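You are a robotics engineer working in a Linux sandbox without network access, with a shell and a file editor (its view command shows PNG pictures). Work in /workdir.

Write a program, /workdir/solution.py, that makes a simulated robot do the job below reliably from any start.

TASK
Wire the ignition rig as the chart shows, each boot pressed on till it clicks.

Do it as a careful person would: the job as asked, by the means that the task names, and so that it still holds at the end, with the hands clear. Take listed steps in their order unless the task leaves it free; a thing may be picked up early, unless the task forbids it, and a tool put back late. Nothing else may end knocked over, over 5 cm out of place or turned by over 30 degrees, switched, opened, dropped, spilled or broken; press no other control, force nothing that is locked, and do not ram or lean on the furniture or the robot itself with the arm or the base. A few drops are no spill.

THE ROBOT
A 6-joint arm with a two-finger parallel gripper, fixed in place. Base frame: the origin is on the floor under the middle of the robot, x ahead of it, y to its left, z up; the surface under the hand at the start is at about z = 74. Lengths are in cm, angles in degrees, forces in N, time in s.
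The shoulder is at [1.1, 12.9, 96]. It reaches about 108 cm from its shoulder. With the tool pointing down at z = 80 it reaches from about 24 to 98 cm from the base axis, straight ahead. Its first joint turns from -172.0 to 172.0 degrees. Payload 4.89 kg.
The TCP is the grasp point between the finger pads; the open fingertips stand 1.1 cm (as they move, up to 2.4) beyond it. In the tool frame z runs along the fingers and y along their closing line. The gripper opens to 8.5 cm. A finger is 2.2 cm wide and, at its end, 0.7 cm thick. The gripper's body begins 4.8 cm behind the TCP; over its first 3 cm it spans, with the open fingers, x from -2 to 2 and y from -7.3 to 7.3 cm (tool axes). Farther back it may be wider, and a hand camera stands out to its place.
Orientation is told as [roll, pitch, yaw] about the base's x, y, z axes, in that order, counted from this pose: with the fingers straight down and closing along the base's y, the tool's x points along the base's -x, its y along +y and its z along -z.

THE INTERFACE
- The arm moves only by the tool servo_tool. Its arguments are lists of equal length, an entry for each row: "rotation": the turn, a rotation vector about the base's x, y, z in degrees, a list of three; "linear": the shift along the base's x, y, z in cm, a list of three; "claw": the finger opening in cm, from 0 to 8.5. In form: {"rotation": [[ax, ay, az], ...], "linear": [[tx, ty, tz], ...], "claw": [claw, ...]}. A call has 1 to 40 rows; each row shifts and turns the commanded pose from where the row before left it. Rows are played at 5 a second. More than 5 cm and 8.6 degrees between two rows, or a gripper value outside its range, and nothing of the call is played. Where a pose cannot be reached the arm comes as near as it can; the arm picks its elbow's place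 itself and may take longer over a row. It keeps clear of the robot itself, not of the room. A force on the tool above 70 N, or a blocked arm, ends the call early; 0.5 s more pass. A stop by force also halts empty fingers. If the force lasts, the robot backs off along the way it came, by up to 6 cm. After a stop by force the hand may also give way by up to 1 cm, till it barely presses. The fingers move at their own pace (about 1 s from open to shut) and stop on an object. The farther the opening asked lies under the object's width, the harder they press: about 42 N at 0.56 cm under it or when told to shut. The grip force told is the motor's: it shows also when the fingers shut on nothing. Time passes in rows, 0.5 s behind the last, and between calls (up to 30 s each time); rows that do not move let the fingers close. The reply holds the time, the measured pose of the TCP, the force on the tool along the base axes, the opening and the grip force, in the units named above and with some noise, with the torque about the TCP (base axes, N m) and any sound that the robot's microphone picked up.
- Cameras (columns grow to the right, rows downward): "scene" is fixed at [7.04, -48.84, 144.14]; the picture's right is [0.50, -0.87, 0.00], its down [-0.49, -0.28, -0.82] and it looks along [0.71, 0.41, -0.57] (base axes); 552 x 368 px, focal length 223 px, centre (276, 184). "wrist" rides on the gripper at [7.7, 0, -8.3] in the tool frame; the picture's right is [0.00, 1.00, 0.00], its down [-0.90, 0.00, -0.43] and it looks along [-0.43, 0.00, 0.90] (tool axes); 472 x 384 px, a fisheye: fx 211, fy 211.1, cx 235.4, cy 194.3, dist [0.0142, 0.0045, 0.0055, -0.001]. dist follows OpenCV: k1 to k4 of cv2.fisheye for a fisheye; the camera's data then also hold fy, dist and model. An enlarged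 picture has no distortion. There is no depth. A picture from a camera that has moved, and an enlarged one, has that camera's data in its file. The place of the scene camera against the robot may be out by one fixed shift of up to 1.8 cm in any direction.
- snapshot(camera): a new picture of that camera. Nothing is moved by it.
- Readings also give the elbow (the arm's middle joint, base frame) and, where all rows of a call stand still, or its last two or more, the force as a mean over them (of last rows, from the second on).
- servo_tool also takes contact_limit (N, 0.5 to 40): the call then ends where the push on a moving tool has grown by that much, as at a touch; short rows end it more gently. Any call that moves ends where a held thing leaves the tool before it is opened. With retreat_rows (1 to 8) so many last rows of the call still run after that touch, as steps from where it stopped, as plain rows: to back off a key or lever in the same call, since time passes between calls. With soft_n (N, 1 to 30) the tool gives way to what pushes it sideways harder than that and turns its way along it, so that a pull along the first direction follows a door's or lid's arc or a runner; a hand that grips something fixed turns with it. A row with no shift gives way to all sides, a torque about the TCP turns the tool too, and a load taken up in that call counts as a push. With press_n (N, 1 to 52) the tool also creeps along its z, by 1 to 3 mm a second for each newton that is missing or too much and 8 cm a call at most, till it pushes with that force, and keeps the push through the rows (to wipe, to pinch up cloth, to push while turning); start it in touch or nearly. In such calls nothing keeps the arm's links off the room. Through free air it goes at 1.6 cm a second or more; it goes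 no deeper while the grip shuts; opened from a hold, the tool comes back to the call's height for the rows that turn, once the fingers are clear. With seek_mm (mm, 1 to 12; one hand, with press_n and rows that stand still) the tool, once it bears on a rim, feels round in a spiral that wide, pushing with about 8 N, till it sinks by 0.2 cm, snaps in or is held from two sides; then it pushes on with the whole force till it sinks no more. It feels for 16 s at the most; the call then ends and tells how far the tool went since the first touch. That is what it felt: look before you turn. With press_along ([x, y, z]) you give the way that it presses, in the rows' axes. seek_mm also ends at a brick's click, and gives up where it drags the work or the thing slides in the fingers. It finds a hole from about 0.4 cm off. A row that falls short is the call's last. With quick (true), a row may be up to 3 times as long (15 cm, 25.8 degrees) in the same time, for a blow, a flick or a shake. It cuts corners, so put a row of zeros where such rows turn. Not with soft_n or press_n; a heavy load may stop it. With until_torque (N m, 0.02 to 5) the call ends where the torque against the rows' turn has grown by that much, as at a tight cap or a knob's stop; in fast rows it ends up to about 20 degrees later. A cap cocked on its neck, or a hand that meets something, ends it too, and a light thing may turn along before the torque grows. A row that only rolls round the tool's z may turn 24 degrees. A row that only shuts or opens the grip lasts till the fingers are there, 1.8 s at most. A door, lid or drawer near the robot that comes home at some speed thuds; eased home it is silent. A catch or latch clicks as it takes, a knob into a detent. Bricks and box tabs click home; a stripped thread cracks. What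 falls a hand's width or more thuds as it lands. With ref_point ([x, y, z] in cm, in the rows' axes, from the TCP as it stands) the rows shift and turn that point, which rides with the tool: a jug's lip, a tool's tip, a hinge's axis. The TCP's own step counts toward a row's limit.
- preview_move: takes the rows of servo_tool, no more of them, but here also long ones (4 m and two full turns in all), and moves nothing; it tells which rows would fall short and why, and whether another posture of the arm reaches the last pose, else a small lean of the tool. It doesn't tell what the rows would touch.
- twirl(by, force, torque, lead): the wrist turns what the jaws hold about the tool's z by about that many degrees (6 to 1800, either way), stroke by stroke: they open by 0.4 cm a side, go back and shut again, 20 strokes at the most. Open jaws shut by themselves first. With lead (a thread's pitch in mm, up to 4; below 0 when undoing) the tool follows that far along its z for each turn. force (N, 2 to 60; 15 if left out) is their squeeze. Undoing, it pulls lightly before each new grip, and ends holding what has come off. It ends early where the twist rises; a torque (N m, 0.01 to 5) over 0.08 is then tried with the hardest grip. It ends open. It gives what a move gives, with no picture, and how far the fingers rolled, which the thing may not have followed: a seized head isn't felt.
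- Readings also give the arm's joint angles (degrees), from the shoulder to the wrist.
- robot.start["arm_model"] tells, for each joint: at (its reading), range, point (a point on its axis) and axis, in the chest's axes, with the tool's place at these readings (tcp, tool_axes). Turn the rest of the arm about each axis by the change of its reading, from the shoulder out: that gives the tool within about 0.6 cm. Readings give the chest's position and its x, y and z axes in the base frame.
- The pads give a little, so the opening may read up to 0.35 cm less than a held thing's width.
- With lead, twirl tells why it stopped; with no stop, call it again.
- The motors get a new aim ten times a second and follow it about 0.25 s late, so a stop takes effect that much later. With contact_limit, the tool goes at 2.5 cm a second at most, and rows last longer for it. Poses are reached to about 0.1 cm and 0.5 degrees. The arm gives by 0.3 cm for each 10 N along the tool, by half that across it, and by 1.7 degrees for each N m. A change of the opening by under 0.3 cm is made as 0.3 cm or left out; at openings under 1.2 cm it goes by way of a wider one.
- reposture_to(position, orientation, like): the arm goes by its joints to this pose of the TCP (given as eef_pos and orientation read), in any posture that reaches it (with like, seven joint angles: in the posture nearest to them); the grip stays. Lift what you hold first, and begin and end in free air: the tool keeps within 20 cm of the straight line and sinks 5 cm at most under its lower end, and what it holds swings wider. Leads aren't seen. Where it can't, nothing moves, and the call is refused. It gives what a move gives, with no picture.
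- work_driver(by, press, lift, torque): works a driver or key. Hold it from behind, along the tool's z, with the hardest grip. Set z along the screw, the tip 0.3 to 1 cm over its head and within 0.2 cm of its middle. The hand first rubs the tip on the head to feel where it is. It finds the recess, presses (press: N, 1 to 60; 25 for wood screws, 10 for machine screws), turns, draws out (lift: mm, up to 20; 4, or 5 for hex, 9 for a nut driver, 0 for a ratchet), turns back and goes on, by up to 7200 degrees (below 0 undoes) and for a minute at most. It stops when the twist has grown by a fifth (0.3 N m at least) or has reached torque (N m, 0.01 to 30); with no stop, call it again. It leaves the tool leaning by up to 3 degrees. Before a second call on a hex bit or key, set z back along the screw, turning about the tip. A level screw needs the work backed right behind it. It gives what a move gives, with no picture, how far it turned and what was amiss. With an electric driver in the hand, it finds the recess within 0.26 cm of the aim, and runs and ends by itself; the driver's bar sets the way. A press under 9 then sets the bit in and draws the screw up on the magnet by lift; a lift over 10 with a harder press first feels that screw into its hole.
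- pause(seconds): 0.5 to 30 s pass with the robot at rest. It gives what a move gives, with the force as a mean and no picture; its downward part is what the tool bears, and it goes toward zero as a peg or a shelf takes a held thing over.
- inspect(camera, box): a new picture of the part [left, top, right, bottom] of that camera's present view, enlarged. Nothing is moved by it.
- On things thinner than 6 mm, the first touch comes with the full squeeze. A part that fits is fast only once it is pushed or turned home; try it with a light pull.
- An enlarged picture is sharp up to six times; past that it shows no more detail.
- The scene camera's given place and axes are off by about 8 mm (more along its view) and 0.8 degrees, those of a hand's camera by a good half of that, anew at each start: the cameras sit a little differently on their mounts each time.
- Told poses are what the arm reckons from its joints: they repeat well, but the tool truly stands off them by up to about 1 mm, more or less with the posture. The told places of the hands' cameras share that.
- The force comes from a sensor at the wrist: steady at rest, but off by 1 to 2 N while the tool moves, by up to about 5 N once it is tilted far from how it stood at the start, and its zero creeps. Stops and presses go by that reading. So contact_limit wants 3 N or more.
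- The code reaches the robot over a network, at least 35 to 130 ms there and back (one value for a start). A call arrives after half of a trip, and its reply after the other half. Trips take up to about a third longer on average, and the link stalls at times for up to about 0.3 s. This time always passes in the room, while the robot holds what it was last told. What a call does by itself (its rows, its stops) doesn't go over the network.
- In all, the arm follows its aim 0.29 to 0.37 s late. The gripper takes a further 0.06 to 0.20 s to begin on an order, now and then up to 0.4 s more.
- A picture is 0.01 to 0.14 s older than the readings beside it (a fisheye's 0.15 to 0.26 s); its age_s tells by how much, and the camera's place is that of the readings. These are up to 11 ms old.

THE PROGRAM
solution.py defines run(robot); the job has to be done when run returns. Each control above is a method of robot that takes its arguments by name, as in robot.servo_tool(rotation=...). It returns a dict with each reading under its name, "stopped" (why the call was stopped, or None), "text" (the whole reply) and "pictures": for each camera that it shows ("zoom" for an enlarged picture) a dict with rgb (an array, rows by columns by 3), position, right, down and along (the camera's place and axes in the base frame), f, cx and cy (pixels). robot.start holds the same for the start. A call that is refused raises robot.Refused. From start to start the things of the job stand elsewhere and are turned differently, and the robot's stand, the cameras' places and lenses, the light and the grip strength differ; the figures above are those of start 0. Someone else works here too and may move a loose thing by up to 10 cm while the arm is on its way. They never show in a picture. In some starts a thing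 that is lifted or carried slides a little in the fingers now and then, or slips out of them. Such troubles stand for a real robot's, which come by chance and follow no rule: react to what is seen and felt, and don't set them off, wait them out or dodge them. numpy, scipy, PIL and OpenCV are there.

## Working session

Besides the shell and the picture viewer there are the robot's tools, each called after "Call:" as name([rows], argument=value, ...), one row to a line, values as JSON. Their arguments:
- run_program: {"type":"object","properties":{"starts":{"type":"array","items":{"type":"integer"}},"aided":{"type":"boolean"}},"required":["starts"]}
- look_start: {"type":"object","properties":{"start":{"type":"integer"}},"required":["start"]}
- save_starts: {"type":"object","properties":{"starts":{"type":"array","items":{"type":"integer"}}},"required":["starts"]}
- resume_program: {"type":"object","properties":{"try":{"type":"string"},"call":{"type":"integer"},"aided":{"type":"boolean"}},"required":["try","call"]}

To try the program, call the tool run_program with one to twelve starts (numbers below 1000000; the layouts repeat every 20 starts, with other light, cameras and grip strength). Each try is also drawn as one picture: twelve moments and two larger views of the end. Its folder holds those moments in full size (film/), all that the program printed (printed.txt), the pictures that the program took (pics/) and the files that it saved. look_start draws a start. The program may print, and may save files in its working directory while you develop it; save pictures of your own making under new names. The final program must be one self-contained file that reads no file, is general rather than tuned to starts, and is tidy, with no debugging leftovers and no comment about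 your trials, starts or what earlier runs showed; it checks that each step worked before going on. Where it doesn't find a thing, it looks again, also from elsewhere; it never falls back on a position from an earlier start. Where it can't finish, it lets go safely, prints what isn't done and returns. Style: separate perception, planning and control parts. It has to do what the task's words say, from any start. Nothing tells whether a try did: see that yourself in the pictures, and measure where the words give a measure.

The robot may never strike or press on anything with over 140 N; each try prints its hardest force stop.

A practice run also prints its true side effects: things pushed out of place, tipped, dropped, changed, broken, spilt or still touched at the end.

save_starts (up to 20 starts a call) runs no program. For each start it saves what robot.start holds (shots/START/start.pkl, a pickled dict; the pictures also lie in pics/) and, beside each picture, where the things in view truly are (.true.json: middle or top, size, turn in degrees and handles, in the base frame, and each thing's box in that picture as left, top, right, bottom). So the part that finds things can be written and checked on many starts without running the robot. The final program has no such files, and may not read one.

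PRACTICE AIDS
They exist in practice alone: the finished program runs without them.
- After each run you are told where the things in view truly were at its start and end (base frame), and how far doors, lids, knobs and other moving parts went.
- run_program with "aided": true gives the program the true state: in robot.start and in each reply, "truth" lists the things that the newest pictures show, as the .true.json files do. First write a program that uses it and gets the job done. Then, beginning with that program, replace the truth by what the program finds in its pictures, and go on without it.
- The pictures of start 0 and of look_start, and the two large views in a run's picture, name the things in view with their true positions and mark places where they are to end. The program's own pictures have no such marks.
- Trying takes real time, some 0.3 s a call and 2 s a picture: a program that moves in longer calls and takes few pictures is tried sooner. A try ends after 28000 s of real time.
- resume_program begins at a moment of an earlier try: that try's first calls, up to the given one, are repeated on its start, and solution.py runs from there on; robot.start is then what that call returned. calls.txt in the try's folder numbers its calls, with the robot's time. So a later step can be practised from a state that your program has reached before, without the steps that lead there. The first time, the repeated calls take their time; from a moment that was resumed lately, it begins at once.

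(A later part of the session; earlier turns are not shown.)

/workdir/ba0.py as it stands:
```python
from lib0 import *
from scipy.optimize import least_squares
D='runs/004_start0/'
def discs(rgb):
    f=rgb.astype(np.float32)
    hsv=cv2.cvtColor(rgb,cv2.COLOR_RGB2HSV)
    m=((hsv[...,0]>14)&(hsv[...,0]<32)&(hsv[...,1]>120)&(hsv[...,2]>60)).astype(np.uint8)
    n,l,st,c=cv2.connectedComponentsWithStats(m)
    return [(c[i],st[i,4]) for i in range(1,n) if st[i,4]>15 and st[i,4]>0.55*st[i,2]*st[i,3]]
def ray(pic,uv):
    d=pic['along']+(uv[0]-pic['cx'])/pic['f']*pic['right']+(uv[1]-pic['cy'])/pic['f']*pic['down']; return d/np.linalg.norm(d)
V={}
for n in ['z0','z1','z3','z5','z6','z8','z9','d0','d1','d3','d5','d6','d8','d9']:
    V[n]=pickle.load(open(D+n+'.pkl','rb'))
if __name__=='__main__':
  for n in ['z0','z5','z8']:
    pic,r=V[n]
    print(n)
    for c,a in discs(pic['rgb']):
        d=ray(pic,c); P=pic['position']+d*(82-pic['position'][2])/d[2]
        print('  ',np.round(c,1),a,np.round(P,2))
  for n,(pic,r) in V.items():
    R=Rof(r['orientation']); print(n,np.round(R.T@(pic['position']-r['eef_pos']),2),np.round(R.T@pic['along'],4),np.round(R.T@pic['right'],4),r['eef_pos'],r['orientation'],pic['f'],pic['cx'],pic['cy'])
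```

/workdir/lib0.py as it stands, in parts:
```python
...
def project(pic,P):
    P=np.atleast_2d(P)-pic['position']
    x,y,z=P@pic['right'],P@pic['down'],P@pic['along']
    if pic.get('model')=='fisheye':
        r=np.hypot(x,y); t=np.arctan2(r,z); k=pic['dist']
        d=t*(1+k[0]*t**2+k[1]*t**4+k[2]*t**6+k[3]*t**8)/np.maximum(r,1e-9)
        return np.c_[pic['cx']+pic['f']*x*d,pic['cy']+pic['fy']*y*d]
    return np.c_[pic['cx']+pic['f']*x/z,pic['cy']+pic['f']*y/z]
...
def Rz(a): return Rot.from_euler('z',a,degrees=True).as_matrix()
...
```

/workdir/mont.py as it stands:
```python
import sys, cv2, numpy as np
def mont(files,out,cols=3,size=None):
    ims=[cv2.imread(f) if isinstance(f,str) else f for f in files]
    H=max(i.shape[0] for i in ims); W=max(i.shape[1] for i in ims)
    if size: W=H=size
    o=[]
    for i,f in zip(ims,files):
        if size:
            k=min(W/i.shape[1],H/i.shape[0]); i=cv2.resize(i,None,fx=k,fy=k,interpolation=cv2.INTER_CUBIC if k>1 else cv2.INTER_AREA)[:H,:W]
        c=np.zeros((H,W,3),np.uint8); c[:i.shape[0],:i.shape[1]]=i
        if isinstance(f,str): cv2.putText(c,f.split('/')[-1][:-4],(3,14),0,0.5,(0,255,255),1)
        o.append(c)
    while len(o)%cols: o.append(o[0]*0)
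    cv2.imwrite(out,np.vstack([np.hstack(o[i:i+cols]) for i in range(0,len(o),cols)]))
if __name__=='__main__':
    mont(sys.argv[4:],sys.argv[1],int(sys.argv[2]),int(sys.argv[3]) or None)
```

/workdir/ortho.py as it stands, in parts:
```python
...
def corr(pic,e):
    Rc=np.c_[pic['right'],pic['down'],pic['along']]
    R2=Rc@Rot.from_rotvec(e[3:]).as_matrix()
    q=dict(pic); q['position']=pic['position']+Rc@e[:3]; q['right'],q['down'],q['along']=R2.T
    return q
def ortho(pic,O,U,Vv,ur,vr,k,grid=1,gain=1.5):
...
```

Call:
run_program(starts=[1,2,3,8,10,14,18,19,5,6])

```text
start 1: the program ran to its end; ended at 31 s after 36 calls; force stops 0; side effects: none; picture: runs/007_start1/film.png
truly, at the start (base frame, cm): blue coil lead middle [64.7, 23.9, 74.4]; short tower boot middle [58.7, 16.9, 74.9], turned -69.0 degrees; short tower boot middle [62.5, 15.1, 74.9], turned -122.0 degrees; red plug lead middle [76.9, 23.3, 74.8]; short tower boot middle [76.0, 14.2, 75.5], turned -87.0 degrees; long plug boot middle [73.7, 15.3, 74.9], turned -50.0 degrees; red plug lead middle [82.7, 26.5, 74.4]; short tower boot middle [76.1, 20.1, 74.9], turned 52.0 degrees; long plug boot middle [80.0, 18.1, 74.8], turned -116.0 degrees; red plug lead middle [63.1, -41.2, 74.4]; short tower boot middle [64.2, -32.0, 74.9], turned -106.0 degrees; long plug boot middle [68.2, -34.0, 74.8], turned -60.0 degrees; red plug lead middle [77.9, -37.1, 74.4]; short tower boot middle [73.9, -28.7, 74.9], turned -73.0 degrees; long plug boot middle [78.4, -28.2, 74.8], turned -27.0 degrees
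truly, at the end (base frame, cm): blue coil lead middle [64.7, 23.9, 74.4]; short tower boot middle [58.7, 16.9, 74.9], turned -69.0 degrees; short tower boot middle [62.5, 15.1, 74.9], turned -122.0 degrees; red plug lead middle [76.9, 23.3, 74.8]; short tower boot middle [76.0, 14.2, 75.5], turned -87.0 degrees; long plug boot middle [73.7, 15.3, 74.9], turned -50.0 degrees; red plug lead middle [82.7, 26.5, 74.4]; short tower boot middle [76.1, 20.1, 74.9], turned 52.0 degrees; long plug boot middle [80.0, 18.1, 74.8], turned -116.0 degrees; red plug lead middle [63.1, -41.2, 74.4]; short tower boot middle [64.2, -32.0, 74.9], turned -106.0 degrees; long plug boot middle [68.2, -34.0, 74.8], turned -60.0 degrees; red plug lead middle [77.9, -37.1, 74.4]; short tower boot middle [73.9, -28.7, 74.9], turned -73.0 degrees; long plug boot middle [78.4, -28.2, 74.8], turned -27.0 degrees

start 2: the program ran to its end; ended at 32 s after 36 calls; force stops 0; side effects: none; picture: runs/007_start2/film.png
truly, at the start (base frame, cm): blue coil lead middle [56.3, 23.2, 74.4]; short tower boot middle [50.5, 16.2, 74.9], turned -105.0 degrees; short tower boot middle [54.5, 14.3, 74.9], turned -135.0 degrees; red plug lead middle [72.8, 37.1, 74.8]; short tower boot middle [68.5, 29.4, 75.1], turned 175.0 degrees; long plug boot middle [72.4, 28.8, 74.8], turned -177.0 degrees; red plug lead middle [79.9, 30.8, 74.4]; short tower boot middle [80.0, 21.6, 74.9], turned -84.0 degrees; long plug boot middle [83.7, 22.7, 74.8], turned -81.0 degrees; red plug lead middle [54.1, -23.3, 74.4]; short tower boot middle [53.2, -14.1, 74.9], turned -93.0 degrees; long plug boot middle [57.5, -15.1, 74.8], turned -47.0 degrees; red plug lead middle [78.7, -29.8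, 74.4]; short tower boot middle [73.1, -22.4, 74.9], turned -62.0 degrees; long plug boot middle [77.3, -21.0, 74.8], turned -15.0 degrees
truly, at the end (base frame, cm): blue coil lead middle [56.3, 23.2, 74.4]; short tower boot middle [50.5, 16.2, 74.9], turned -105.0 degrees; short tower boot middle [54.5, 14.3, 74.9], turned -135.0 degrees; red plug lead middle [72.8, 37.1, 74.8]; short tower boot middle [68.5, 29.4, 75.1], turned 175.0 degrees; long plug boot middle [72.4, 28.8, 74.8], turned -177.0 degrees; red plug lead middle [79.9, 30.8, 74.4]; short tower boot middle [80.0, 21.6, 74.9], turned -84.0 degrees; long plug boot middle [83.7, 22.7, 74.8], turned -81.0 degrees; red plug lead middle [54.1, -23.3, 74.4]; short tower boot middle [53.2, -14.1, 74.9], turned -93.0 degrees; long plug boot middle [57.5, -15.1, 74.8], turned -47.0 degrees; red plug lead middle [78.7, -29.8, 74.4]; short tower boot middle [73.1, -22.4, 74.9], turned -62.0 degrees; long plug boot middle [77.3, -21.0, 74.8], turned -15.0 degrees

start 3: the program ran to its end; ended at 32 s after 36 calls; force stops 0; side effects: none; picture: runs/007_start3/film.png
truly, at the start (base frame, cm): blue coil lead middle [44.1, 1.5, 74.4]; short tower boot middle [40.0, -6.6, 74.9], turned 172.0 degrees; short tower boot middle [44.3, -7.6, 74.9], turned -105.0 degrees; red plug lead middle [46.9, 8.3, 75.0]; short tower boot middle [52.8, 1.6, 75.0], turned 59.0 degrees; long plug boot middle [53.6, 3.4, 74.9], turned -24.0 degrees; red plug lead middle [72.1, 10.5, 74.4]; short tower boot middle [68.3, 2.0, 74.9], turned -95.0 degrees; long plug boot middle [72.7, 1.7, 74.8], turned -101.0 degrees; red plug lead middle [50.8, -49.5, 74.4]; short tower boot middle [43.7,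 -43.5, 74.9], turned -49.0 degrees; long plug boot middle [47.6, -41.2, 74.8], turned -3.0 degrees; red plug lead middle [70.4, -52.6, 74.4]; short tower boot middle [64.1, -45.9, 74.9], turned -55.0 degrees; long plug boot middle [68.1, -44.0, 74.8], turned -9.0 degrees
truly, at the end (base frame, cm): blue coil lead middle [44.1, 1.5, 74.4]; short tower boot middle [40.0, -6.6, 74.9], turned 172.0 degrees; short tower boot middle [44.3, -7.6, 74.9], turned -105.0 degrees; red plug lead middle [46.9, 8.3, 75.0]; short tower boot middle [52.8, 1.6, 75.0], turned 59.0 degrees; long plug boot middle [53.6, 3.4, 74.9], turned -24.0 degrees; red plug lead middle [72.1, 10.5, 74.4]; short tower boot middle [68.3, 2.0, 74.9], turned -95.0 degrees; long plug boot middle [72.7, 1.7, 74.8], turned -101.0 degrees; red plug lead middle [50.8, -49.5, 74.4]; short tower boot middle [43.7, -43.5, 74.9], turned -49.0 degrees; long plug boot middle [47.6, -41.2, 74.8], turned -3.0 degrees; red plug lead middle [70.4, -52.6, 74.4]; short tower boot middle [64.1, -45.9, 74.9], turned -55.0 degrees; long plug boot middle [68.1, -44.0, 74.8], turned -9.0 degrees

start 8: the program ran to its end; ended at 33 s after 36 calls; force stops 0; side effects: none; picture: runs/007_start8/film.png
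truly, at the start (base frame, cm): blue coil lead middle [65.7, 33.8, 74.8]; short tower boot middle [60.2, 26.4, 75.0], turned -30.0 degrees; short tower boot middle [66.1, 24.3, 75.0], turned -26.0 degrees; red plug lead middle [67.6, 32.6, 74.6]; short tower boot middle [71.2, 23.7, 74.9], turned -159.0 degrees; long plug boot middle [75.5, 28.1, 74.9], turned -90.0 degrees; red plug lead middle [83.7, 37.0, 74.4]; short tower boot middle [80.9, 28.1, 74.9], turned -88.0 degrees; long plug boot middle [85.4, 28.3, 74.8], turned -94.0 degrees; red plug lead middle [67.1, -33.7, 74.4]; short tower boot middle [64.0, -24.9, 74.9], turned -80.0 degrees; long plug boot middle [68.5, -24.9, 74.8], turned -33.0 degrees; red plug lead middle [79.4, -35.0, 74.4]; short tower boot middle [78.2, -25.8, 74.9], turned -91.0 degrees; long plug boot middle [82.6, -26.7, 74.8], turned -45.0 degrees
truly, at the end (base frame, cm): blue coil lead middle [65.7, 33.8, 74.8]; short tower boot middle [60.2, 26.4, 75.0], turned -30.0 degrees; short tower boot middle [66.1, 24.3, 75.0], turned -26.0 degrees; red plug lead middle [67.6, 32.6, 74.6]; short tower boot middle [71.2, 23.7, 74.9], turned -159.0 degrees; long plug boot middle [75.5, 28.1, 74.9], turned -90.0 degrees; red plug lead middle [83.7, 37.0, 74.4]; short tower boot middle [80.9, 28.1, 74.9], turned -88.0 degrees; long plug boot middle [85.4, 28.3, 74.8], turned -94.0 degrees; red plug lead middle [67.1, -33.7, 74.4]; short tower boot middle [64.0, -24.9, 74.9], turned -80.0 degrees; long plug boot middle [68.5, -24.9, 74.8], turned -33.0 degrees; red plug lead middle [79.4, -35.0, 74.4]; short tower boot middle [78.2, -25.8, 74.9], turned -91.0 degrees; long plug boot middle [82.6, -26.7, 74.8], turned -45.0 degrees

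start 10: the program ran to its end; ended at 35 s after 36 calls; force stops 0; side effects: none; picture: runs/007_start10/film.png
truly, at the start (base frame, cm): blue coil lead middle [50.7, 19.5, 74.5]; short tower boot middle [44.4, 13.8, 74.9], turned 85.0 degrees; short tower boot middle [47.8, 11.0, 74.9], turned 20.0 degrees; red plug lead middle [57.8, 31.4, 74.4]; short tower boot middle [55.7, 22.3, 74.9], turned 1.0 degrees; long plug boot middle [60.1, 22.8, 74.8], turned -89.0 degrees; red plug lead middle [83.5, 32.6, 74.4]; short tower boot middle [76.6, 26.4, 74.9], turned -119.0 degrees; long plug boot middle [80.5, 24.3, 74.8], turned -125.0 degrees; red plug lead middle [49.4, -20.8, 74.4]; short tower boot middle [49.0, -11.6, 74.9], turned -97.0 degrees; long plug boot middle [53.3, -12.9, 74.8], turned -50.0 degrees; red plug lead middle [80.3, -31.4, 74.4]; short tower boot middle [77.7, -22.5, 74.9], turned -83.0 degrees; long plug boot middle [82.2, -22.7, 74.8], turned -36.0 degrees
truly, at the end (base frame, cm): blue coil lead middle [50.7, 19.5, 74.5]; short tower boot middle [44.4, 13.8, 74.9], turned 85.0 degrees; short tower boot middle [47.8, 11.0, 74.9], turned 20.0 degrees; red plug lead middle [57.8, 31.4, 74.4]; short tower boot middle [55.7, 22.3, 74.9], turned 1.0 degrees; long plug boot middle [60.1, 22.8, 74.8], turned -89.0 degrees; red plug lead middle [83.5, 32.6, 74.4]; short tower boot middle [76.6, 26.4, 74.9], turned -119.0 degrees; long plug boot middle [80.5, 24.3, 74.8], turned -125.0 degrees; red plug lead middle [49.4, -20.8, 74.4]; short tower boot middle [49.0, -11.6, 74.9], turned -97.0 degrees; long plug boot middle [53.3, -12.9, 74.8], turned -50.0 degrees; red plug lead middle [80.3, -31.4, 74.4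]; short tower boot middle [77.7, -22.5, 74.9], turned -83.0 degrees; long plug boot middle [82.2, -22.7, 74.8], turned -36.0 degrees

start 14: the program ran to its end; ended at 33 s after 36 calls; force stops 0; side effects: none; picture: runs/007_start14/film.png
truly, at the start (base frame, cm): blue coil lead middle [51.2, 14.1, 74.4]; short tower boot middle [49.7, 5.1, 74.9], turned -76.0 degrees; short tower boot middle [54.0, 5.4, 74.9], turned -105.0 degrees; red plug lead middle [72.9, 17.2, 74.8]; short tower boot middle [65.3, 11.9, 74.9], turned -57.0 degrees; long plug boot middle [68.9, 9.3, 74.8], turned -36.0 degrees; red plug lead middle [76.4, 19.9, 74.6]; short tower boot middle [76.7, 10.5, 75.0], turned -76.0 degrees; long plug boot middle [80.1, 12.0, 74.8], turned -3.0 degrees; red plug lead middle [53.1, -49.3, 74.4]; short tower boot middle [50.7, -40.3, 74.9], turned -84.0 degrees; long plug boot middle [55.2, -40.7, 74.8], turned -38.0 degrees; red plug lead middle [84.4, -47.9, 74.4]; short tower boot middle [78.4, -40.8, 74.9], turned -58.0 degrees; long plug boot middle [82.6, -39.2, 74.8], turned -12.0 degrees
truly, at the end (base frame, cm): blue coil lead middle [51.2, 14.1, 74.4]; short tower boot middle [49.7, 5.1, 74.9], turned -76.0 degrees; short tower boot middle [54.0, 5.4, 74.9], turned -105.0 degrees; red plug lead middle [72.9, 17.2, 74.8]; short tower boot middle [65.3, 11.9, 74.9], turned -57.0 degrees; long plug boot middle [68.9, 9.3, 74.8], turned -36.0 degrees; red plug lead middle [76.4, 19.9, 74.6]; short tower boot middle [76.7, 10.5, 75.0], turned -76.0 degrees; long plug boot middle [80.1, 12.0, 74.8], turned -3.0 degrees; red plug lead middle [53.1, -49.3, 74.4]; short tower boot middle [50.7, -40.3, 74.9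], turned -84.0 degrees; long plug boot middle [55.2, -40.7, 74.8], turned -38.0 degrees; red plug lead middle [84.4, -47.9, 74.4]; short tower boot middle [78.4, -40.8, 74.9], turned -58.0 degrees; long plug boot middle [82.6, -39.2, 74.8], turned -12.0 degrees

start 18: the program ran to its end; ended at 30 s after 36 calls; force stops 0; side effects: none; picture: runs/007_start18/film.png
truly, at the start (base frame, cm): blue coil lead middle [43.1, 25.1, 74.7]; short tower boot middle [37.9, 17.8, 74.9], turned 158.0 degrees; short tower boot middle [40.0, 16.8, 75.0], turned -177.0 degrees; red plug lead middle [48.0, 24.3, 74.7]; short tower boot middle [47.8, 15.1, 74.9], turned -171.0 degrees; long plug boot middle [50.3, 16.0, 74.8], turned -149.0 degrees; red plug lead middle [72.3, 19.0, 74.4]; short tower boot middle [75.0, 10.0, 74.9], turned -54.0 degrees; long plug boot middle [78.5, 12.7, 74.8], turned -60.0 degrees; red plug lead middle [47.9, -26.6, 74.4]; short tower boot middle [40.6, -21.0, 74.9], turned -46.0 degrees; long plug boot middle [44.3, -18.5, 74.8], turned 0.0 degrees; red plug lead middle [59.4, -34.9, 74.4]; short tower boot middle [59.0, -25.6, 74.9], turned -96.0 degrees; long plug boot middle [63.2, -26.9, 74.8], turned -50.0 degrees
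truly, at the end (base frame, cm): blue coil lead middle [43.1, 25.1, 74.7]; short tower boot middle [37.9, 17.8, 74.9], turned 158.0 degrees; short tower boot middle [40.0, 16.8, 75.0], turned -177.0 degrees; red plug lead middle [48.0, 24.3, 74.7]; short tower boot middle [47.8, 15.1, 74.9], turned -171.0 degrees; long plug boot middle [50.3, 16.0, 74.8], turned -149.0 degrees; red plug lead middle [72.3, 19.0, 74.4]; short tower boot middle [75.0, 10.0, 74.9], turned -54.0 degrees; long plug boot middle [78.5, 12.7, 74.8], turned -60.0 degrees; red plug lead middle [47.9, -26.6, 74.4]; short tower boot middle [40.6, -21.0, 74.9], turned -46.0 degrees; long plug boot middle [44.3, -18.5, 74.8], turned 0.0 degrees; red plug lead middle [59.4, -34.9, 74.4]; short tower boot middle [59.0, -25.6, 74.9], turned -96.0 degrees; long plug boot middle [63.2, -26.9, 74.8], turned -50.0 degrees

start 19: the program ran to its end; ended at 35 s after 36 calls; force stops 0; side effects: none; picture: runs/007_start19/film.png
truly, at the start (base frame, cm): blue coil lead middle [45.3, 24.8, 74.4]; short tower boot middle [42.3, 16.2, 74.9], turned -85.0 degrees; short tower boot middle [46.7, 15.8, 74.9], turned -114.0 degrees; red plug lead middle [64.2, 29.5, 74.4]; short tower boot middle [64.1, 20.1, 74.9], turned -72.0 degrees; long plug boot middle [68.3, 21.6, 74.8], turned -78.0 degrees; red plug lead middle [74.9, 27.9, 74.4]; short tower boot middle [74.9, 18.6, 74.9], turned -71.0 degrees; long plug boot middle [79.1, 20.1, 74.8], turned -77.0 degrees; red plug lead middle [54.4, -25.4, 74.7]; short tower boot middle [47.6, -19.1, 74.9], turned -159.0 degrees; long plug boot middle [51.6, -17.0, 74.8], turned -82.0 degrees; red plug lead middle [68.7, -39.9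, 74.4]; short tower boot middle [70.5, -30.8, 74.9], turned -110.0 degrees; long plug boot middle [74.3, -33.1, 74.8], turned -63.0 degrees
truly, at the end (base frame, cm): blue coil lead middle [45.3, 24.8, 74.4]; short tower boot middle [42.3, 16.2, 74.9], turned -85.0 degrees; short tower boot middle [46.7, 15.8, 74.9], turned -114.0 degrees; red plug lead middle [64.2, 29.5, 74.4]; short tower boot middle [64.1, 20.1, 74.9], turned -72.0 degrees; long plug boot middle [68.3, 21.6, 74.8], turned -78.0 degrees; red plug lead middle [74.9, 27.9, 74.4]; short tower boot middle [74.9, 18.6, 74.9], turned -71.0 degrees; long plug boot middle [79.1, 20.1, 74.8], turned -77.0 degrees; red plug lead middle [54.4, -25.4, 74.7]; short tower boot middle [47.6, -19.1, 74.9], turned -159.0 degrees; long plug boot middle [51.6, -17.0, 74.8], turned -82.0 degrees; red plug lead middle [68.7, -39.9, 74.4]; short tower boot middle [70.5, -30.8, 74.9], turned -110.0 degrees; long plug boot middle [74.3, -33.1, 74.8], turned -63.0 degrees

start 5: the program ran to its end; ended at 33 s after 36 calls; force stops 0; side effects: none; picture: runs/007_start5/film.png
truly, at the start (base frame, cm): blue coil lead middle [42.2, 11.5, 74.4]; short tower boot middle [37.3, 3.8, 74.9], turned -98.0 degrees; short tower boot middle [41.5, 2.4, 74.9], turned -127.0 degrees; red plug lead middle [63.0, 20.5, 74.4]; short tower boot middle [58.0, 12.6, 74.9], turned -104.0 degrees; long plug boot middle [62.3, 11.6, 74.8], turned -110.0 degrees; red plug lead middle [79.6, 12.1, 74.4]; short tower boot middle [73.2, 5.2, 74.9], turned -114.0 degrees; long plug boot middle [77.3, 3.5, 74.8], turned -120.0 degrees; red plug lead middle [46.8, -48.4, 74.4]; short tower boot middle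 [43.5, -39.8, 74.9], turned -78.0 degrees; long plug boot middle [47.9, -39.6, 74.8], turned -31.0 degrees; red plug lead middle [60.8, -48.0, 74.4]; short tower boot middle [60.7, -38.7, 74.9], turned -98.0 degrees; long plug boot middle [64.9, -40.1, 74.8], turned -52.0 degrees
truly, at the end (base frame, cm): blue coil lead middle [42.2, 11.5, 74.4]; short tower boot middle [37.3, 3.8, 74.9], turned -98.0 degrees; short tower boot middle [41.5, 2.4, 74.9], turned -127.0 degrees; red plug lead middle [63.0, 20.5, 74.4]; short tower boot middle [58.0, 12.6, 74.9], turned -104.0 degrees; long plug boot middle [62.3, 11.6, 74.8], turned -110.0 degrees; red plug lead middle [79.6, 12.1, 74.4]; short tower boot middle [73.2, 5.2, 74.9], turned -114.0 degrees; long plug boot middle [77.3, 3.5, 74.8], turned -120.0 degrees; red plug lead middle [46.8, -48.4, 74.4]; short tower boot middle [43.5, -39.8, 74.9], turned -78.0 degrees; long plug boot middle [47.9, -39.6, 74.8], turned -31.0 degrees; red plug lead middle [60.8, -48.0, 74.4]; short tower boot middle [60.7, -38.7, 74.9], turned -98.0 degrees; long plug boot middle [64.9, -40.1, 74.8], turned -52.0 degrees

start 6: the program ran to its end; ended at 32 s after 36 calls; force stops 0; side effects: none; picture: runs/007_start6/film.png
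truly, at the start (base frame, cm): blue coil lead middle [61.3, 18.8, 74.4]; short tower boot middle [58.3, 10.1, 74.9], turned -85.0 degrees; short tower boot middle [62.7, 9.8, 74.9], turned -114.0 degrees; red plug lead middle [76.6, 28.2, 74.4]; short tower boot middle [72.6, 19.8, 74.9], turned -97.0 degrees; long plug boot middle [77.0, 19.3, 74.8], turned -103.0 degrees; red plug lead middle [93.1, 22.1, 74.4]; short tower boot middle [90.4, 13.2, 74.9], turned -88.0 degrees; long plug boot middle [94.8, 13.4, 74.8], turned -94.0 degrees; red plug lead middle [73.4, -40.5, 74.4]; short tower boot middle [69.9, -31.9, 74.9], turned -76.0 degrees; long plug boot middle [74.3, -31.7, 74.8], turned -30.0 degrees; red plug lead middle [88.4, -23.3, 74.7]; long plug boot middle [94.1, -16.6, 74.8], turned -66.0 degrees
truly, at the end (base frame, cm): blue coil lead middle [61.3, 18.8, 74.4]; short tower boot middle [58.3, 10.1, 74.9], turned -85.0 degrees; short tower boot middle [62.7, 9.8, 74.9], turned -114.0 degrees; red plug lead middle [76.6, 28.2, 74.4]; short tower boot middle [72.6, 19.8, 74.9], turned -97.0 degrees; long plug boot middle [77.0, 19.3, 74.8], turned -103.0 degrees; red plug lead middle [93.1, 22.1, 74.4]; short tower boot middle [90.4, 13.2, 74.9], turned -88.0 degrees; long plug boot middle [94.8, 13.4, 74.8], turned -94.0 degrees; red plug lead middle [73.4, -40.5, 74.4]; short tower boot middle [69.9, -31.9, 74.9], turned -76.0 degrees; long plug boot middle [74.3, -31.7, 74.8], turned -30.0 degrees; red plug lead middle [88.4, -23.3, 74.7]; short tower boot middle [90.3, -14.2, 74.9], turned -120.0 degrees; long plug boot middle [94.1, -16.6, 74.8], turned -66.0 degrees
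```

```bash
cd /workdir; F=""; for s in 1 2 3 8 10 14 18; do F="$F runs/007_start$s/zL.png"; done; python3 mont.py v/a.png 3 520 $F runs/007_start19/zR.png runs/007_start6/zR2.png;  F=""; for s in 1 2 3 8 10 14 18 19 5 6; do F="$F runs/007_start$s/chart.png"; done; python3 mont.py v/b.png 5 300 $F
```

```text
(no output)
```

View /workdir/v/a.png

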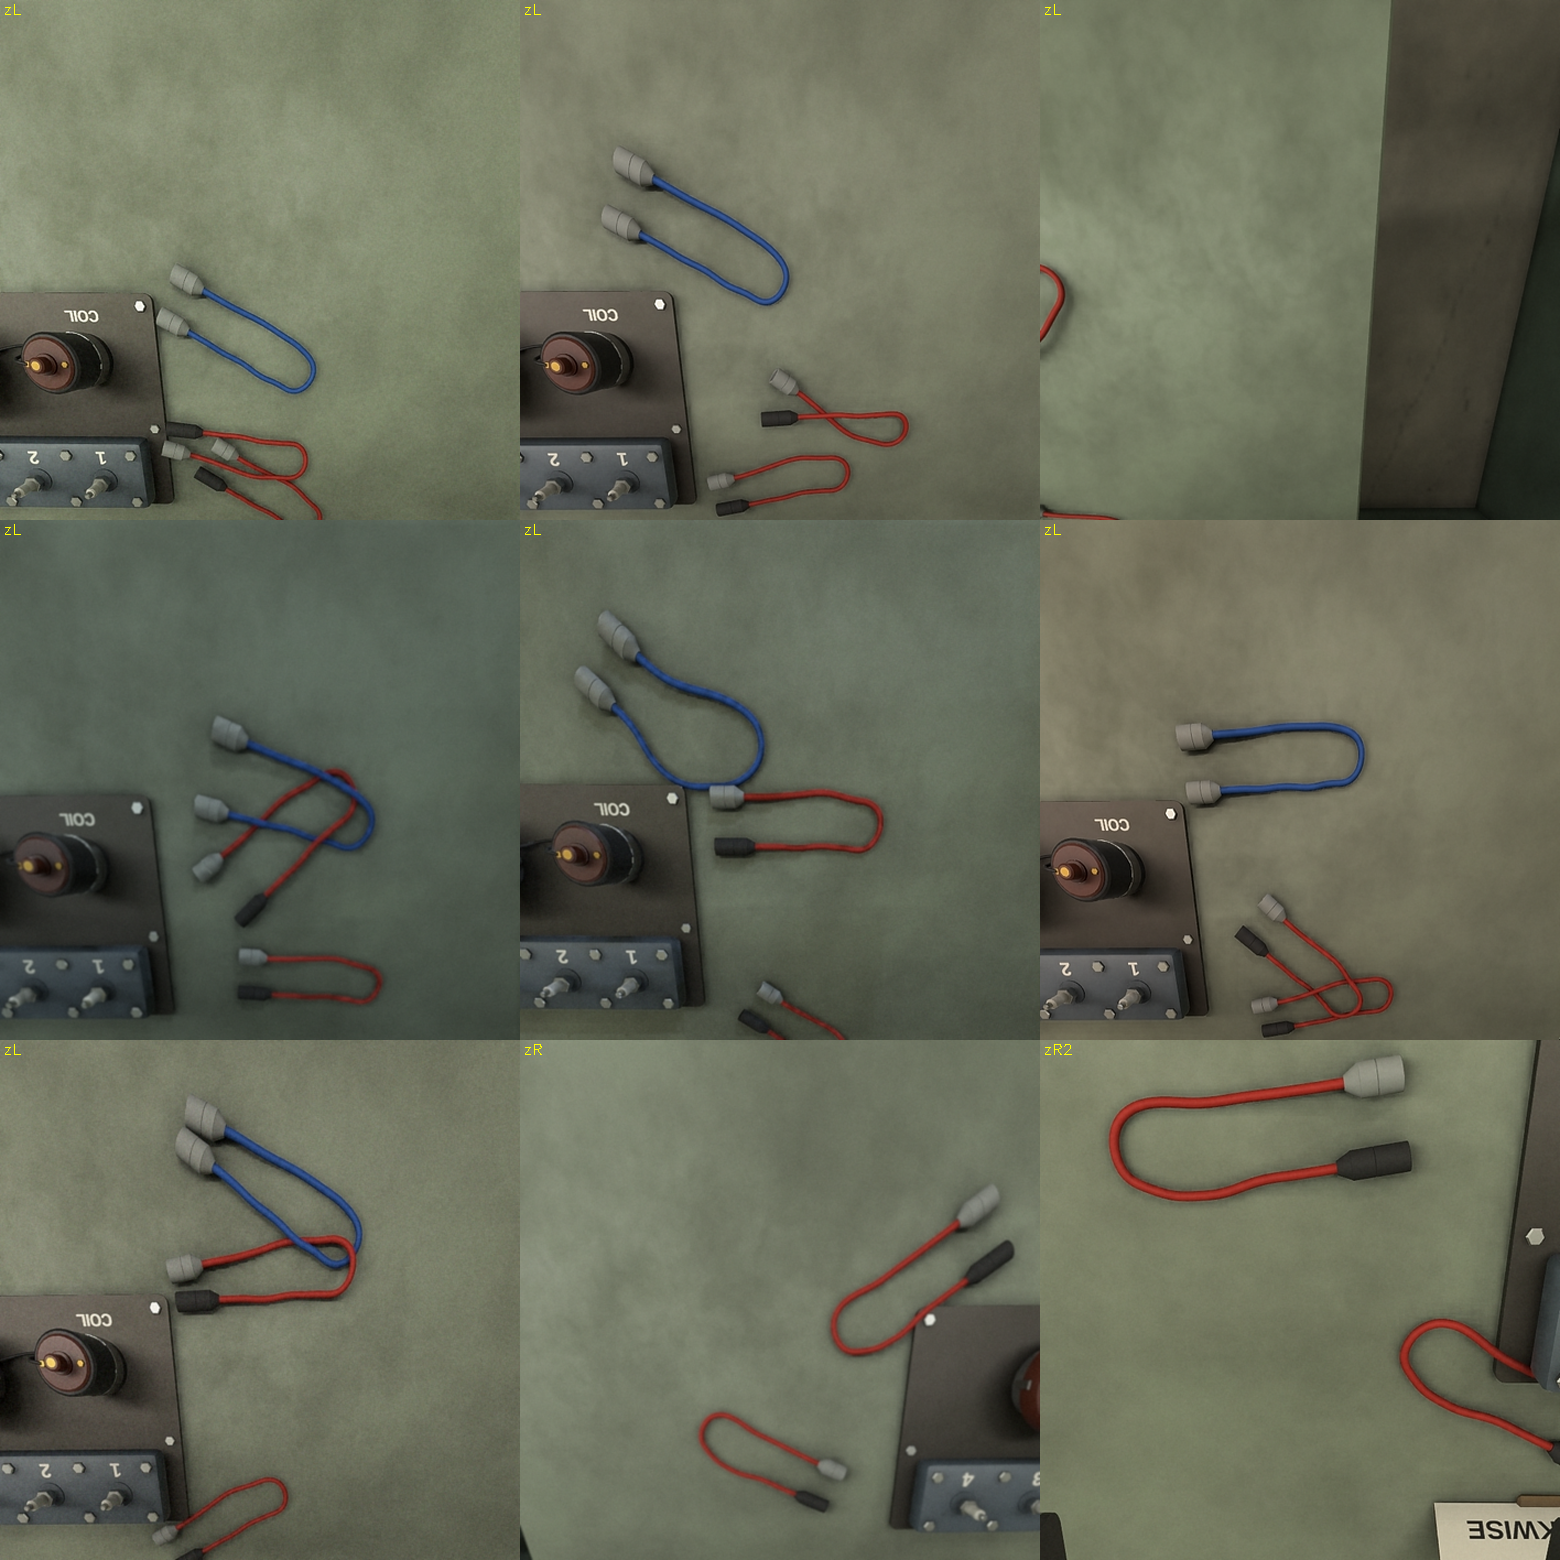

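View /workdir/v/b.png

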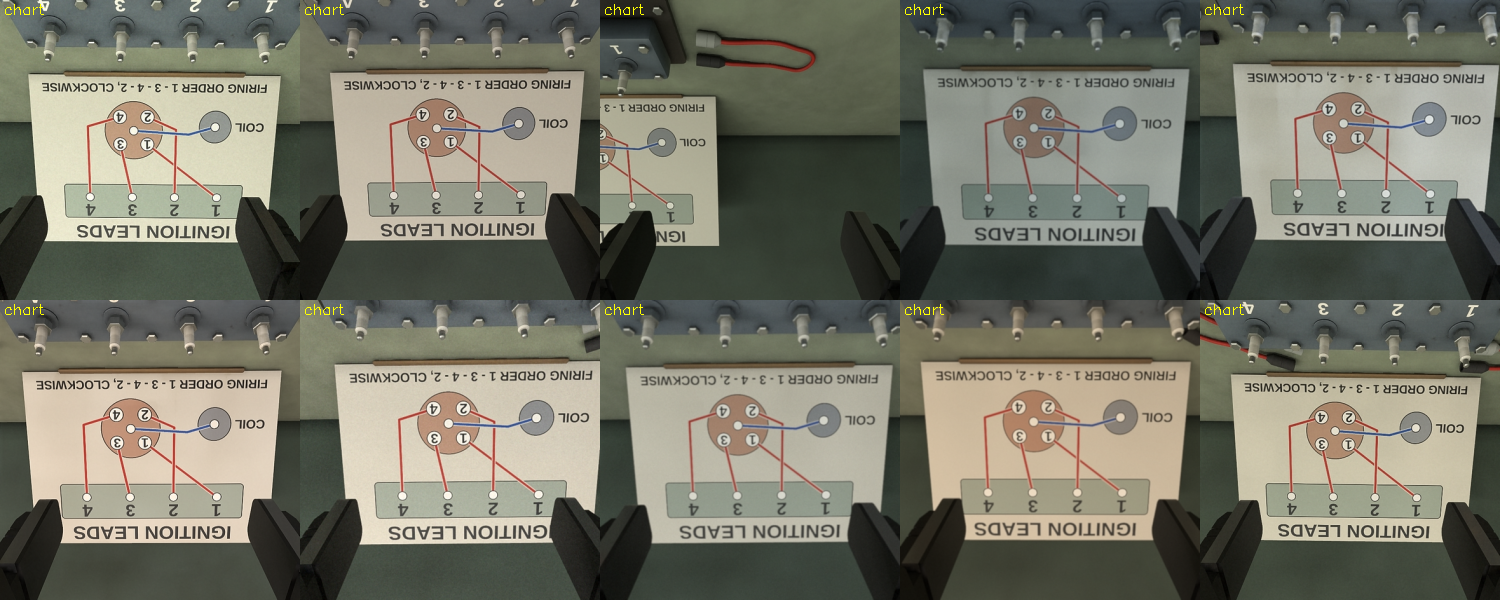

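```bash
cd /workdir; cat > t1.py <<'EOF'
from lib0 import *
from mont import mont
ims=[]
for s in [1,3,8,14,18,19]:
    w=pickle.load(open(f'runs/007_start{s}/ov.pkl','rb'))[0]
    f=cv2.GaussianBlur(w['rgb'].astype(np.float32),(0,0),0.7)+4
    l=np.log(f); rg=l[...,0]-l[...,1]; bg=l[...,2]-l[...,1]
    t=(slice(40,220),slice(80,390))
    print(s,np.round([np.median(rg[t]),np.median(bg[t])],2),np.median(f[t].reshape(-1,3),0))
    rg-=np.median(rg[t]); 
    ims.append(np.vstack([w['rgb'][20:250,60:410,::-1],cv2.applyColorMap(np.clip(rg[20:250,60:410]*200,0,255).astype(np.uint8),cv2.COLORMAP_JET)]))
mont(ims,'v/a.png',3)
EOF
python3 t1.py
```

```text
1 [-0.05 -0.19] [143.56012 150.09813 121.98112]
3 [-0.05 -0.2 ] [122.15123 127.11974 104.49507]
8 [-0.11 -0.13] [ 92.42401  103.343185  91.09956 ]
14 [ 0.03 -0.19] [123.41993 119.82855 100.10274]
18 [-0.02 -0.17] [113.61224  114.477844  96.89972 ]
19 [-0.05 -0.16] [109.42656 113.37494  96.70577]
```

View /workdir/v/a.png

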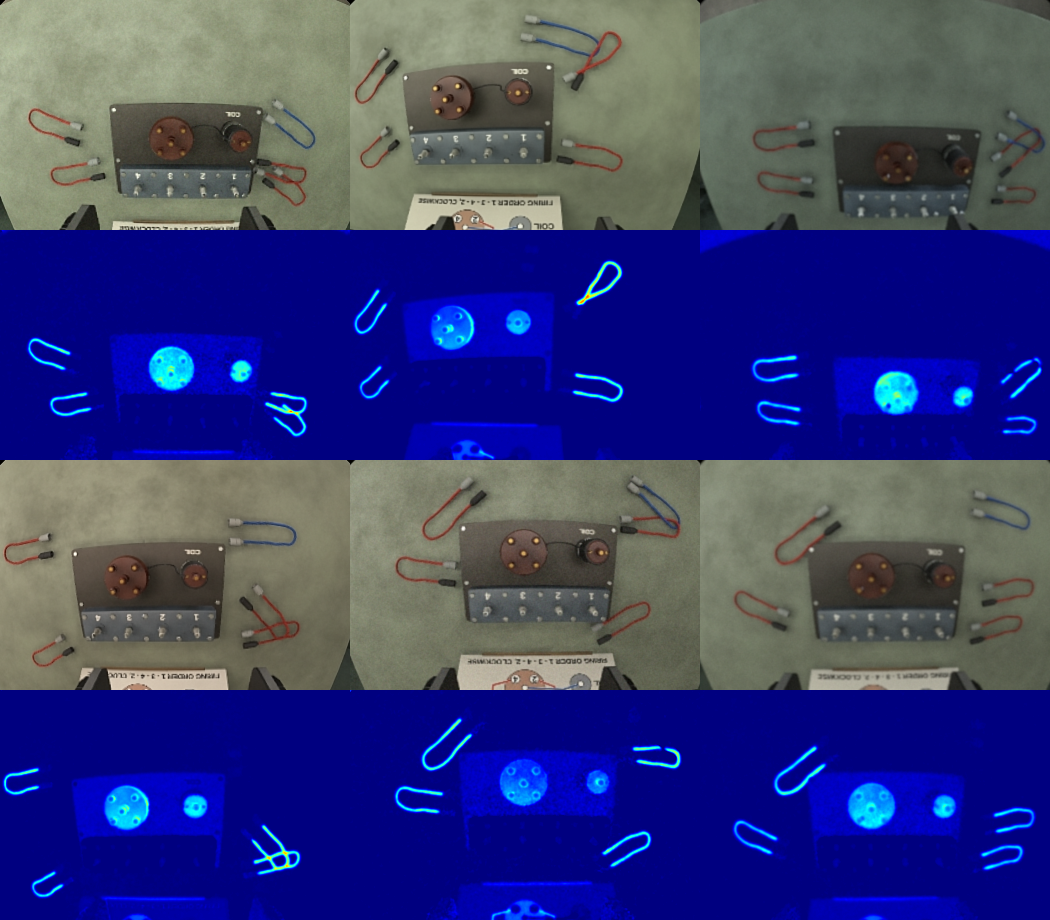

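```bash
cd /workdir; mkdir -p src; cat > t2.py <<'EOF'
from lib0 import *
from mont import mont
from ortho import corr
from scipy.optimize import least_squares
import sys
OFF=float(sys.argv[1])
def L(s,n):
    p=pickle.load(open(f'runs/007_start{s}/{n}.pkl','rb'))[0]; p['cx']-=OFF; p['cy']-=OFF; return p
def disc_at(pic,uv,rad):
    f=pic['rgb'].astype(np.float32); y=cv2.GaussianBlur(f[...,1]-f[...,2],(0,0),0.7)
    c=np.array(uv,float)
    vv,uu=np.mgrid[:y.shape[0],:y.shape[1]]
    b=cv2.GaussianBlur(y,(0,0),rad*0.6); m=np.hypot(uu-c[0],vv-c[1])<rad*3
    if not m.any(): return None
    k=np.argmax(np.where(m,b,-99)); c=np.array([uu.ravel()[k],vv.ravel()[k]],float)
    for _ in range(3):
        d=np.hypot(uu-c[0],vv-c[1]); hi=np.median(y[d<rad*0.5]); 
        ring=y[(d>rad*1.25)&(d<rad*1.6)]; lo=np.median(ring)
        w=np.clip(((y-lo)/(hi-lo)-0.25)*2,0,1)*(d<rad*1.4)
        c=np.array([(w*uu).sum(),(w*vv).sum()])/w.sum()
    return c,hi-lo
M=np.array([[2.333,2.333,8.34],[-2.333,2.333,8.34],[2.333,-2.333,8.34],[-2.333,-2.333,8.34],[0,0,9.53],[-0.55,13.87,10.9]])
ims=[]
for s in [1,2,8,10,14,18,19,5,6]:
    w=L(s,'ov'); k=2
    xs=np.arange(30,100,1/k); ys=np.arange(-50,40,1/k); X,Y=np.meshgrid(xs,ys,indexing='ij')
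    uv=project(w,np.c_[X.ravel(),Y.ravel(),X.ravel()*0+81.5]).reshape(*X.shape,2).astype(np.float32)
    f=cv2.remap(w['rgb'],uv[...,0],uv[...,1],1).astype(np.float32)+4
    rg=np.log(f[...,0]/f[...,1]); rg=np.clip(rg-np.median(rg),0,0.3)*(f[...,1]<np.median(f[...,1])*0.85)
    def dm(r):
        n=int(r*k); K=(np.hypot(*np.mgrid[-n:n+1,-n:n+1])<=r*k).astype(np.float32); return cv2.filter2D(rg,-1,K/K.sum())
    a=dm(4.0); i,j=np.unravel_index(a.argmax(),a.shape); C=np.array([xs[i],ys[j]])
    b=dm(2.0)*(abs(np.hypot(X-C[0],Y-C[1])-13.9)<1.5); i,j=np.unravel_index(b.argmax(),a.shape); K=np.array([xs[i],ys[j]])
    yaw=np.degrees(np.arctan2(*(K-C)[::-1])-np.arctan2(13.87,-0.55))
    P=M@Rz(yaw).T+[*C,74]; e=np.zeros(6); V={n:L(s,n) for n in ['z0','z1','z2','z3']}
    for it in range(2):
        obs=[]
        for n,p in V.items():
            q=corr(p,e); uv=project(q,P)
            for j in range(6):
                if uv[j].min()<15 or uv[j].max()>455: continue
                r=disc_at(p,uv[j],0.37*p['f']/((P[j]-p['position'])@p['along']))
                if r and r[1]>15: obs.append((n,j,r[0]))
        def res(x):
            return np.concatenate([(project(corr(V[n],x[:6]),x[6:].reshape(-1,3)[j])[0]-c)/V[n]['f']*30 for n,j,c in obs]+[x[:3]*0.02,x[3:6]*1])
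        r=least_squares(res,np.r_[e,P.ravel()],loss='soft_l1',f_scale=0.02); e=r.x[:6]; P=r.x[6:].reshape(-1,3)
    c=P[:5].mean(0); c[2]=P[:4,2].mean()-8.34; y2=np.degrees(np.arctan2(*(P[5]-c)[1::-1])-np.arctan2(13.87,-0.55)); Q=(P-c)@Rz(y2)
    print(s,len(obs),'rms %.3f'%np.sqrt(np.mean(r.fun**2)),np.round(c,2),'coarse',C,round(yaw,1),round(y2,2),np.round(e[:3],2),np.round(np.degrees(e[3:]),2),np.round(Q[[0,3,4,5]],2).tolist())
    p=corr(L(s,'plugs'),e); T=np.array([[11.85,y,8.97] for y in (14.8,7.3,-0.2,-7.7)])@Rz(y2).T+c
    row=[]
    for u in project(p,T):
        A_=np.array([[4,0,60-4*u[0]],[0,4,90-4*u[1]]]); im=cv2.warpAffine(p['rgb'][:,:,::-1],A_,(120,120),flags=2); cv2.drawMarker(im,(60,90),(0,0,255),0,8); row.append(im)
    ims.append(np.hstack(row))
mont(ims,'v/a.png',3)
EOF
python3 t2.py 0 | cut -c1-100; python3 t2.py 0.5
```

```text
1 24 rms 0.009 [66.73 -8.68 74.06] coarse [65.5 -9. ] -4.2 0.88 [ 0.28  0.35 -0.49] [-0.08  0.22 -0.
2 24 rms 0.011 [66.63 -3.4  73.98] coarse [65.  -4.5] -4.2 0.92 [0.13 0.29 0.85] [-0.14  0.3   0.01]
8 24 rms 0.012 [71.66 -3.78 74.  ] coarse [70.5 -3.5] -6.1 1.21 [ 0.1   0.18 -0.77] [ 0.24  0.16 -0.
10 24 rms 0.005 [61.7  -3.43 74.04] coarse [61.5 -4. ] -0.4 0.36 [ 0.04  0.13 -0.09] [-0.22 -0.19 -0
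14 24 rms 0.242 [ 61.91 -18.64  74.07] coarse [ 61.5 -17.5] -2.3 1.52 [-0.49  0.22 -0.55] [ 0.09  0.
18 22 rms 0.006 [56.7  -8.52 74.08] coarse [57.5 -9. ] 3.4 0.24 [ 0.02  0.18 -0.05] [ 0.15 -0.54  0.
19 24 rms 0.019 [61.58 -8.44 74.03] coarse [61.5 -9. ] -0.3 0.3 [ 0.23 -0.17  0.54] [-0.29 -0.22  0.
5 24 rms 0.017 [ 56.68 -18.47  74.04] coarse [ 57. -17.] 2.1 0.91 [-0.41  0.06  0.31] [ 0.05 -0.03 -
6 24 rms 0.008 [71.8  -8.5  74.04] coarse [70.5 -8.5] -8.2 0.75 [-0.2  -0.11 -0.85] [-0.25  0.35 -0.
1 24 rms 0.009 [66.73 -8.68 74.06] coarse [65.5 -9. ] -6.2 0.88 [ 0.28  0.35 -0.5 ] [-0.02  0.16 -0.66] [[2.4, 2.35, 8.34], [-2.4, -2.35, 8.34], [-0.0, -0.0, 9.56], [-0.56, 14.18, 10.96]]
2 24 rms 0.011 [66.63 -3.41 73.98] coarse [65.  -4.5] -6.1 0.91 [0.13 0.3  0.83] [-0.08  0.24  0.  ] [[2.34, 2.3, 8.33], [-2.35, -2.3, 8.35], [0.0, 0.0, 9.53], [-0.55, 13.85, 10.86]]
8 24 rms 0.012 [71.67 -3.78 74.  ] coarse [70.5 -3.5] -6.2 1.22 [ 0.11  0.18 -0.76] [ 0.3   0.1  -0.59] [[2.47, 2.42, 8.33], [-2.47, -2.42, 8.34], [-0.0, 0.0, 9.59], [-0.58, 14.59, 11.03]]
10 24 rms 0.005 [61.7  -3.43 74.04] coarse [61. -4.] -2.3 0.37 [ 0.05  0.13 -0.08] [-0.15 -0.25 -0.2 ] [[2.37, 2.32, 8.34], [-2.37, -2.32, 8.34], [-0.0, -0.0, 9.54], [-0.55, 13.98, 10.94]]
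14 24 rms 0.242 [ 61.92 -18.64  74.07] coarse [ 61.5 -17. ] -2.3 1.52 [-0.48  0.21 -0.53] [ 0.14  0.47 -0.65] [[2.39, 2.34, 8.33], [-2.39, -2.35, 8.36], [-0.0, -0.0, 9.56], [-0.56, 14.09, 10.9]]
18 22 rms 0.006 [56.71 -8.51 74.08] coarse [57.5 -8.5] 1.7 0.25 [ 0.02  0.18 -0.02] [ 0.21 -0.6   0.39] [[2.36, 2.32, 8.34], [-2.36, -2.32, 8.34], [-0.0, 0.0, 9.53], [-0.55, 13.97, 10.93]]
19 24 rms 0.019 [61.58 -8.45 74.03] coarse [61.5 -9. ] -0.4 0.33 [ 0.23 -0.17  0.55] [-0.23 -0.26  0.58] [[2.35, 2.3, 8.33], [-2.35, -2.3, 8.35], [-0.0, 0.0, 9.53], [-0.55, 13.88, 10.88]]
5 24 rms 0.017 [ 56.69 -18.47  74.04] coarse [ 57. -17.] 2.1 0.92 [-0.41  0.06  0.33] [ 0.1  -0.08 -0.51] [[2.32, 2.28, 8.32], [-2.32, -2.28, 8.36], [0.0, 0.0, 9.52], [-0.54, 13.72, 10.82]]
6 24 rms 0.008 [71.8  -8.5  74.04] coarse [70.5 -8.5] -8.2 0.75 [-0.19 -0.11 -0.85] [-0.19  0.29 -0.75] [[2.39, 2.34, 8.34], [-2.39, -2.34, 8.34], [-0.0, 0.0, 9.54], [-0.56, 14.07, 10.95]]
```

View /workdir/v/a.png

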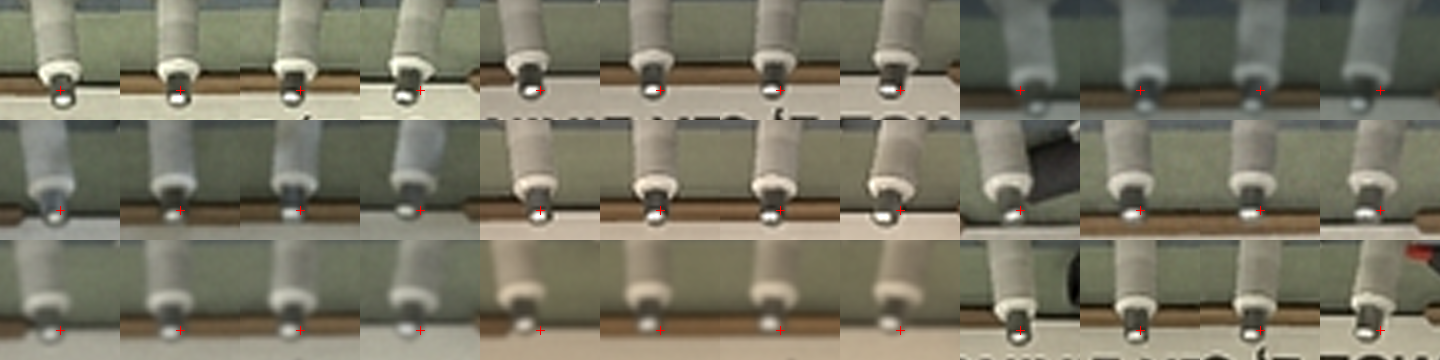

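```bash
cd /workdir; cat > t3.py <<'EOF'
from ortho import *
e=np.load('e0.npy')
L=lambda n: corr(pickle.load(open('runs/'+n+'.pkl','rb'))[0],e)
def tri(obs):
    A=np.zeros((3,3));b=np.zeros(3)
    for n,uv in obs:
        p=L(n); d=ray(p,uv); M=np.eye(3)-np.outer(d,d); A+=M; b+=M@p['position']
    return np.linalg.solve(A,b)
C=np.array([66.808,-13.386,74]); rig=lambda P: np.round((P-C)@Rz(-0.3),2)
k1=472/600;k2=472/560
for a,b in [((90,1490),(85,1462)),((476,1490),(436,1462)),((495,1786),(413,1674)),((145,1489),(128,1460)),((421,1489),(395,1460))]:
    print(rig(tri([('003_start0/w2z',(a[0]*k1,(a[1]-1200)*k1)),('004_start0/z2',(b[0]*k2,(b[1]-1120)*k2))])))
p=L('004_start0/z0')
a=ortho(p,C+[0,0,4.2],Rz(-0.3)@[0,-1,0],Rz(-0.3)@[1,0,0],(-23,16),(-8,18),26,grid=2,gain=1.4)
p=L('004_start0/z7')
b=ortho(p,C+[0,18.9,0],Rz(-0.3)@[1,0,0],[0,0,1],(-8,18),(-1,9),39,grid=1,gain=1.4)
cv2.imwrite('v/a.png',np.vstack([a[:,:1000],b[:,:1000]]))
EOF
python3 t3.py; python3 -c "
import cv2,numpy as np
a=cv2.imread('/workdir/runs/006_start0/g4.png').astype(float)[:,:,::-1]+4
for n,(x,y) in dict(cable=(236,330),cable2=(236,280),cap=(170,175),cap2=(300,170),tower=(165,215),coil=(392,290),chartline=(60,345),table=(430,60),boot=(236,205),black=(300,205),plate=(150,80),head=(80,235)).items():
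    c=a[y-1:y+2,x-1:x+2].mean((0,1)); print(n,c.round(),np.round(np.log(c[0]/c[1]),2),np.round(np.log(c[2]/c[1]),2))
"
```

```text
[ 26.05 -16.99   0.6 ]
[26.06 24.25  0.63]
[40.91 24.34 26.17]
[ 26.2  -11.63   0.25]
[26.3  19.    0.22]
cable [103.  31.  26.] 1.2 -0.18
cable2 [102.  31.  24.] 1.19 -0.24
cap [68. 36. 26.] 0.63 -0.34
cap2 [61. 38. 31.] 0.46 -0.21
tower [76. 53. 46.] 0.36 -0.14
coil [45. 45. 42.] 0.0 -0.07
chartline [18. 18. 15.] -0.02 -0.18
table [104. 108.  91.] -0.03 -0.17
boot [82. 83. 78.] -0.02 -0.07
black [27. 27. 24.] 0.0 -0.1
plate [43. 41. 35.] 0.06 -0.15
head [85. 91. 93.] -0.07 0.02
```

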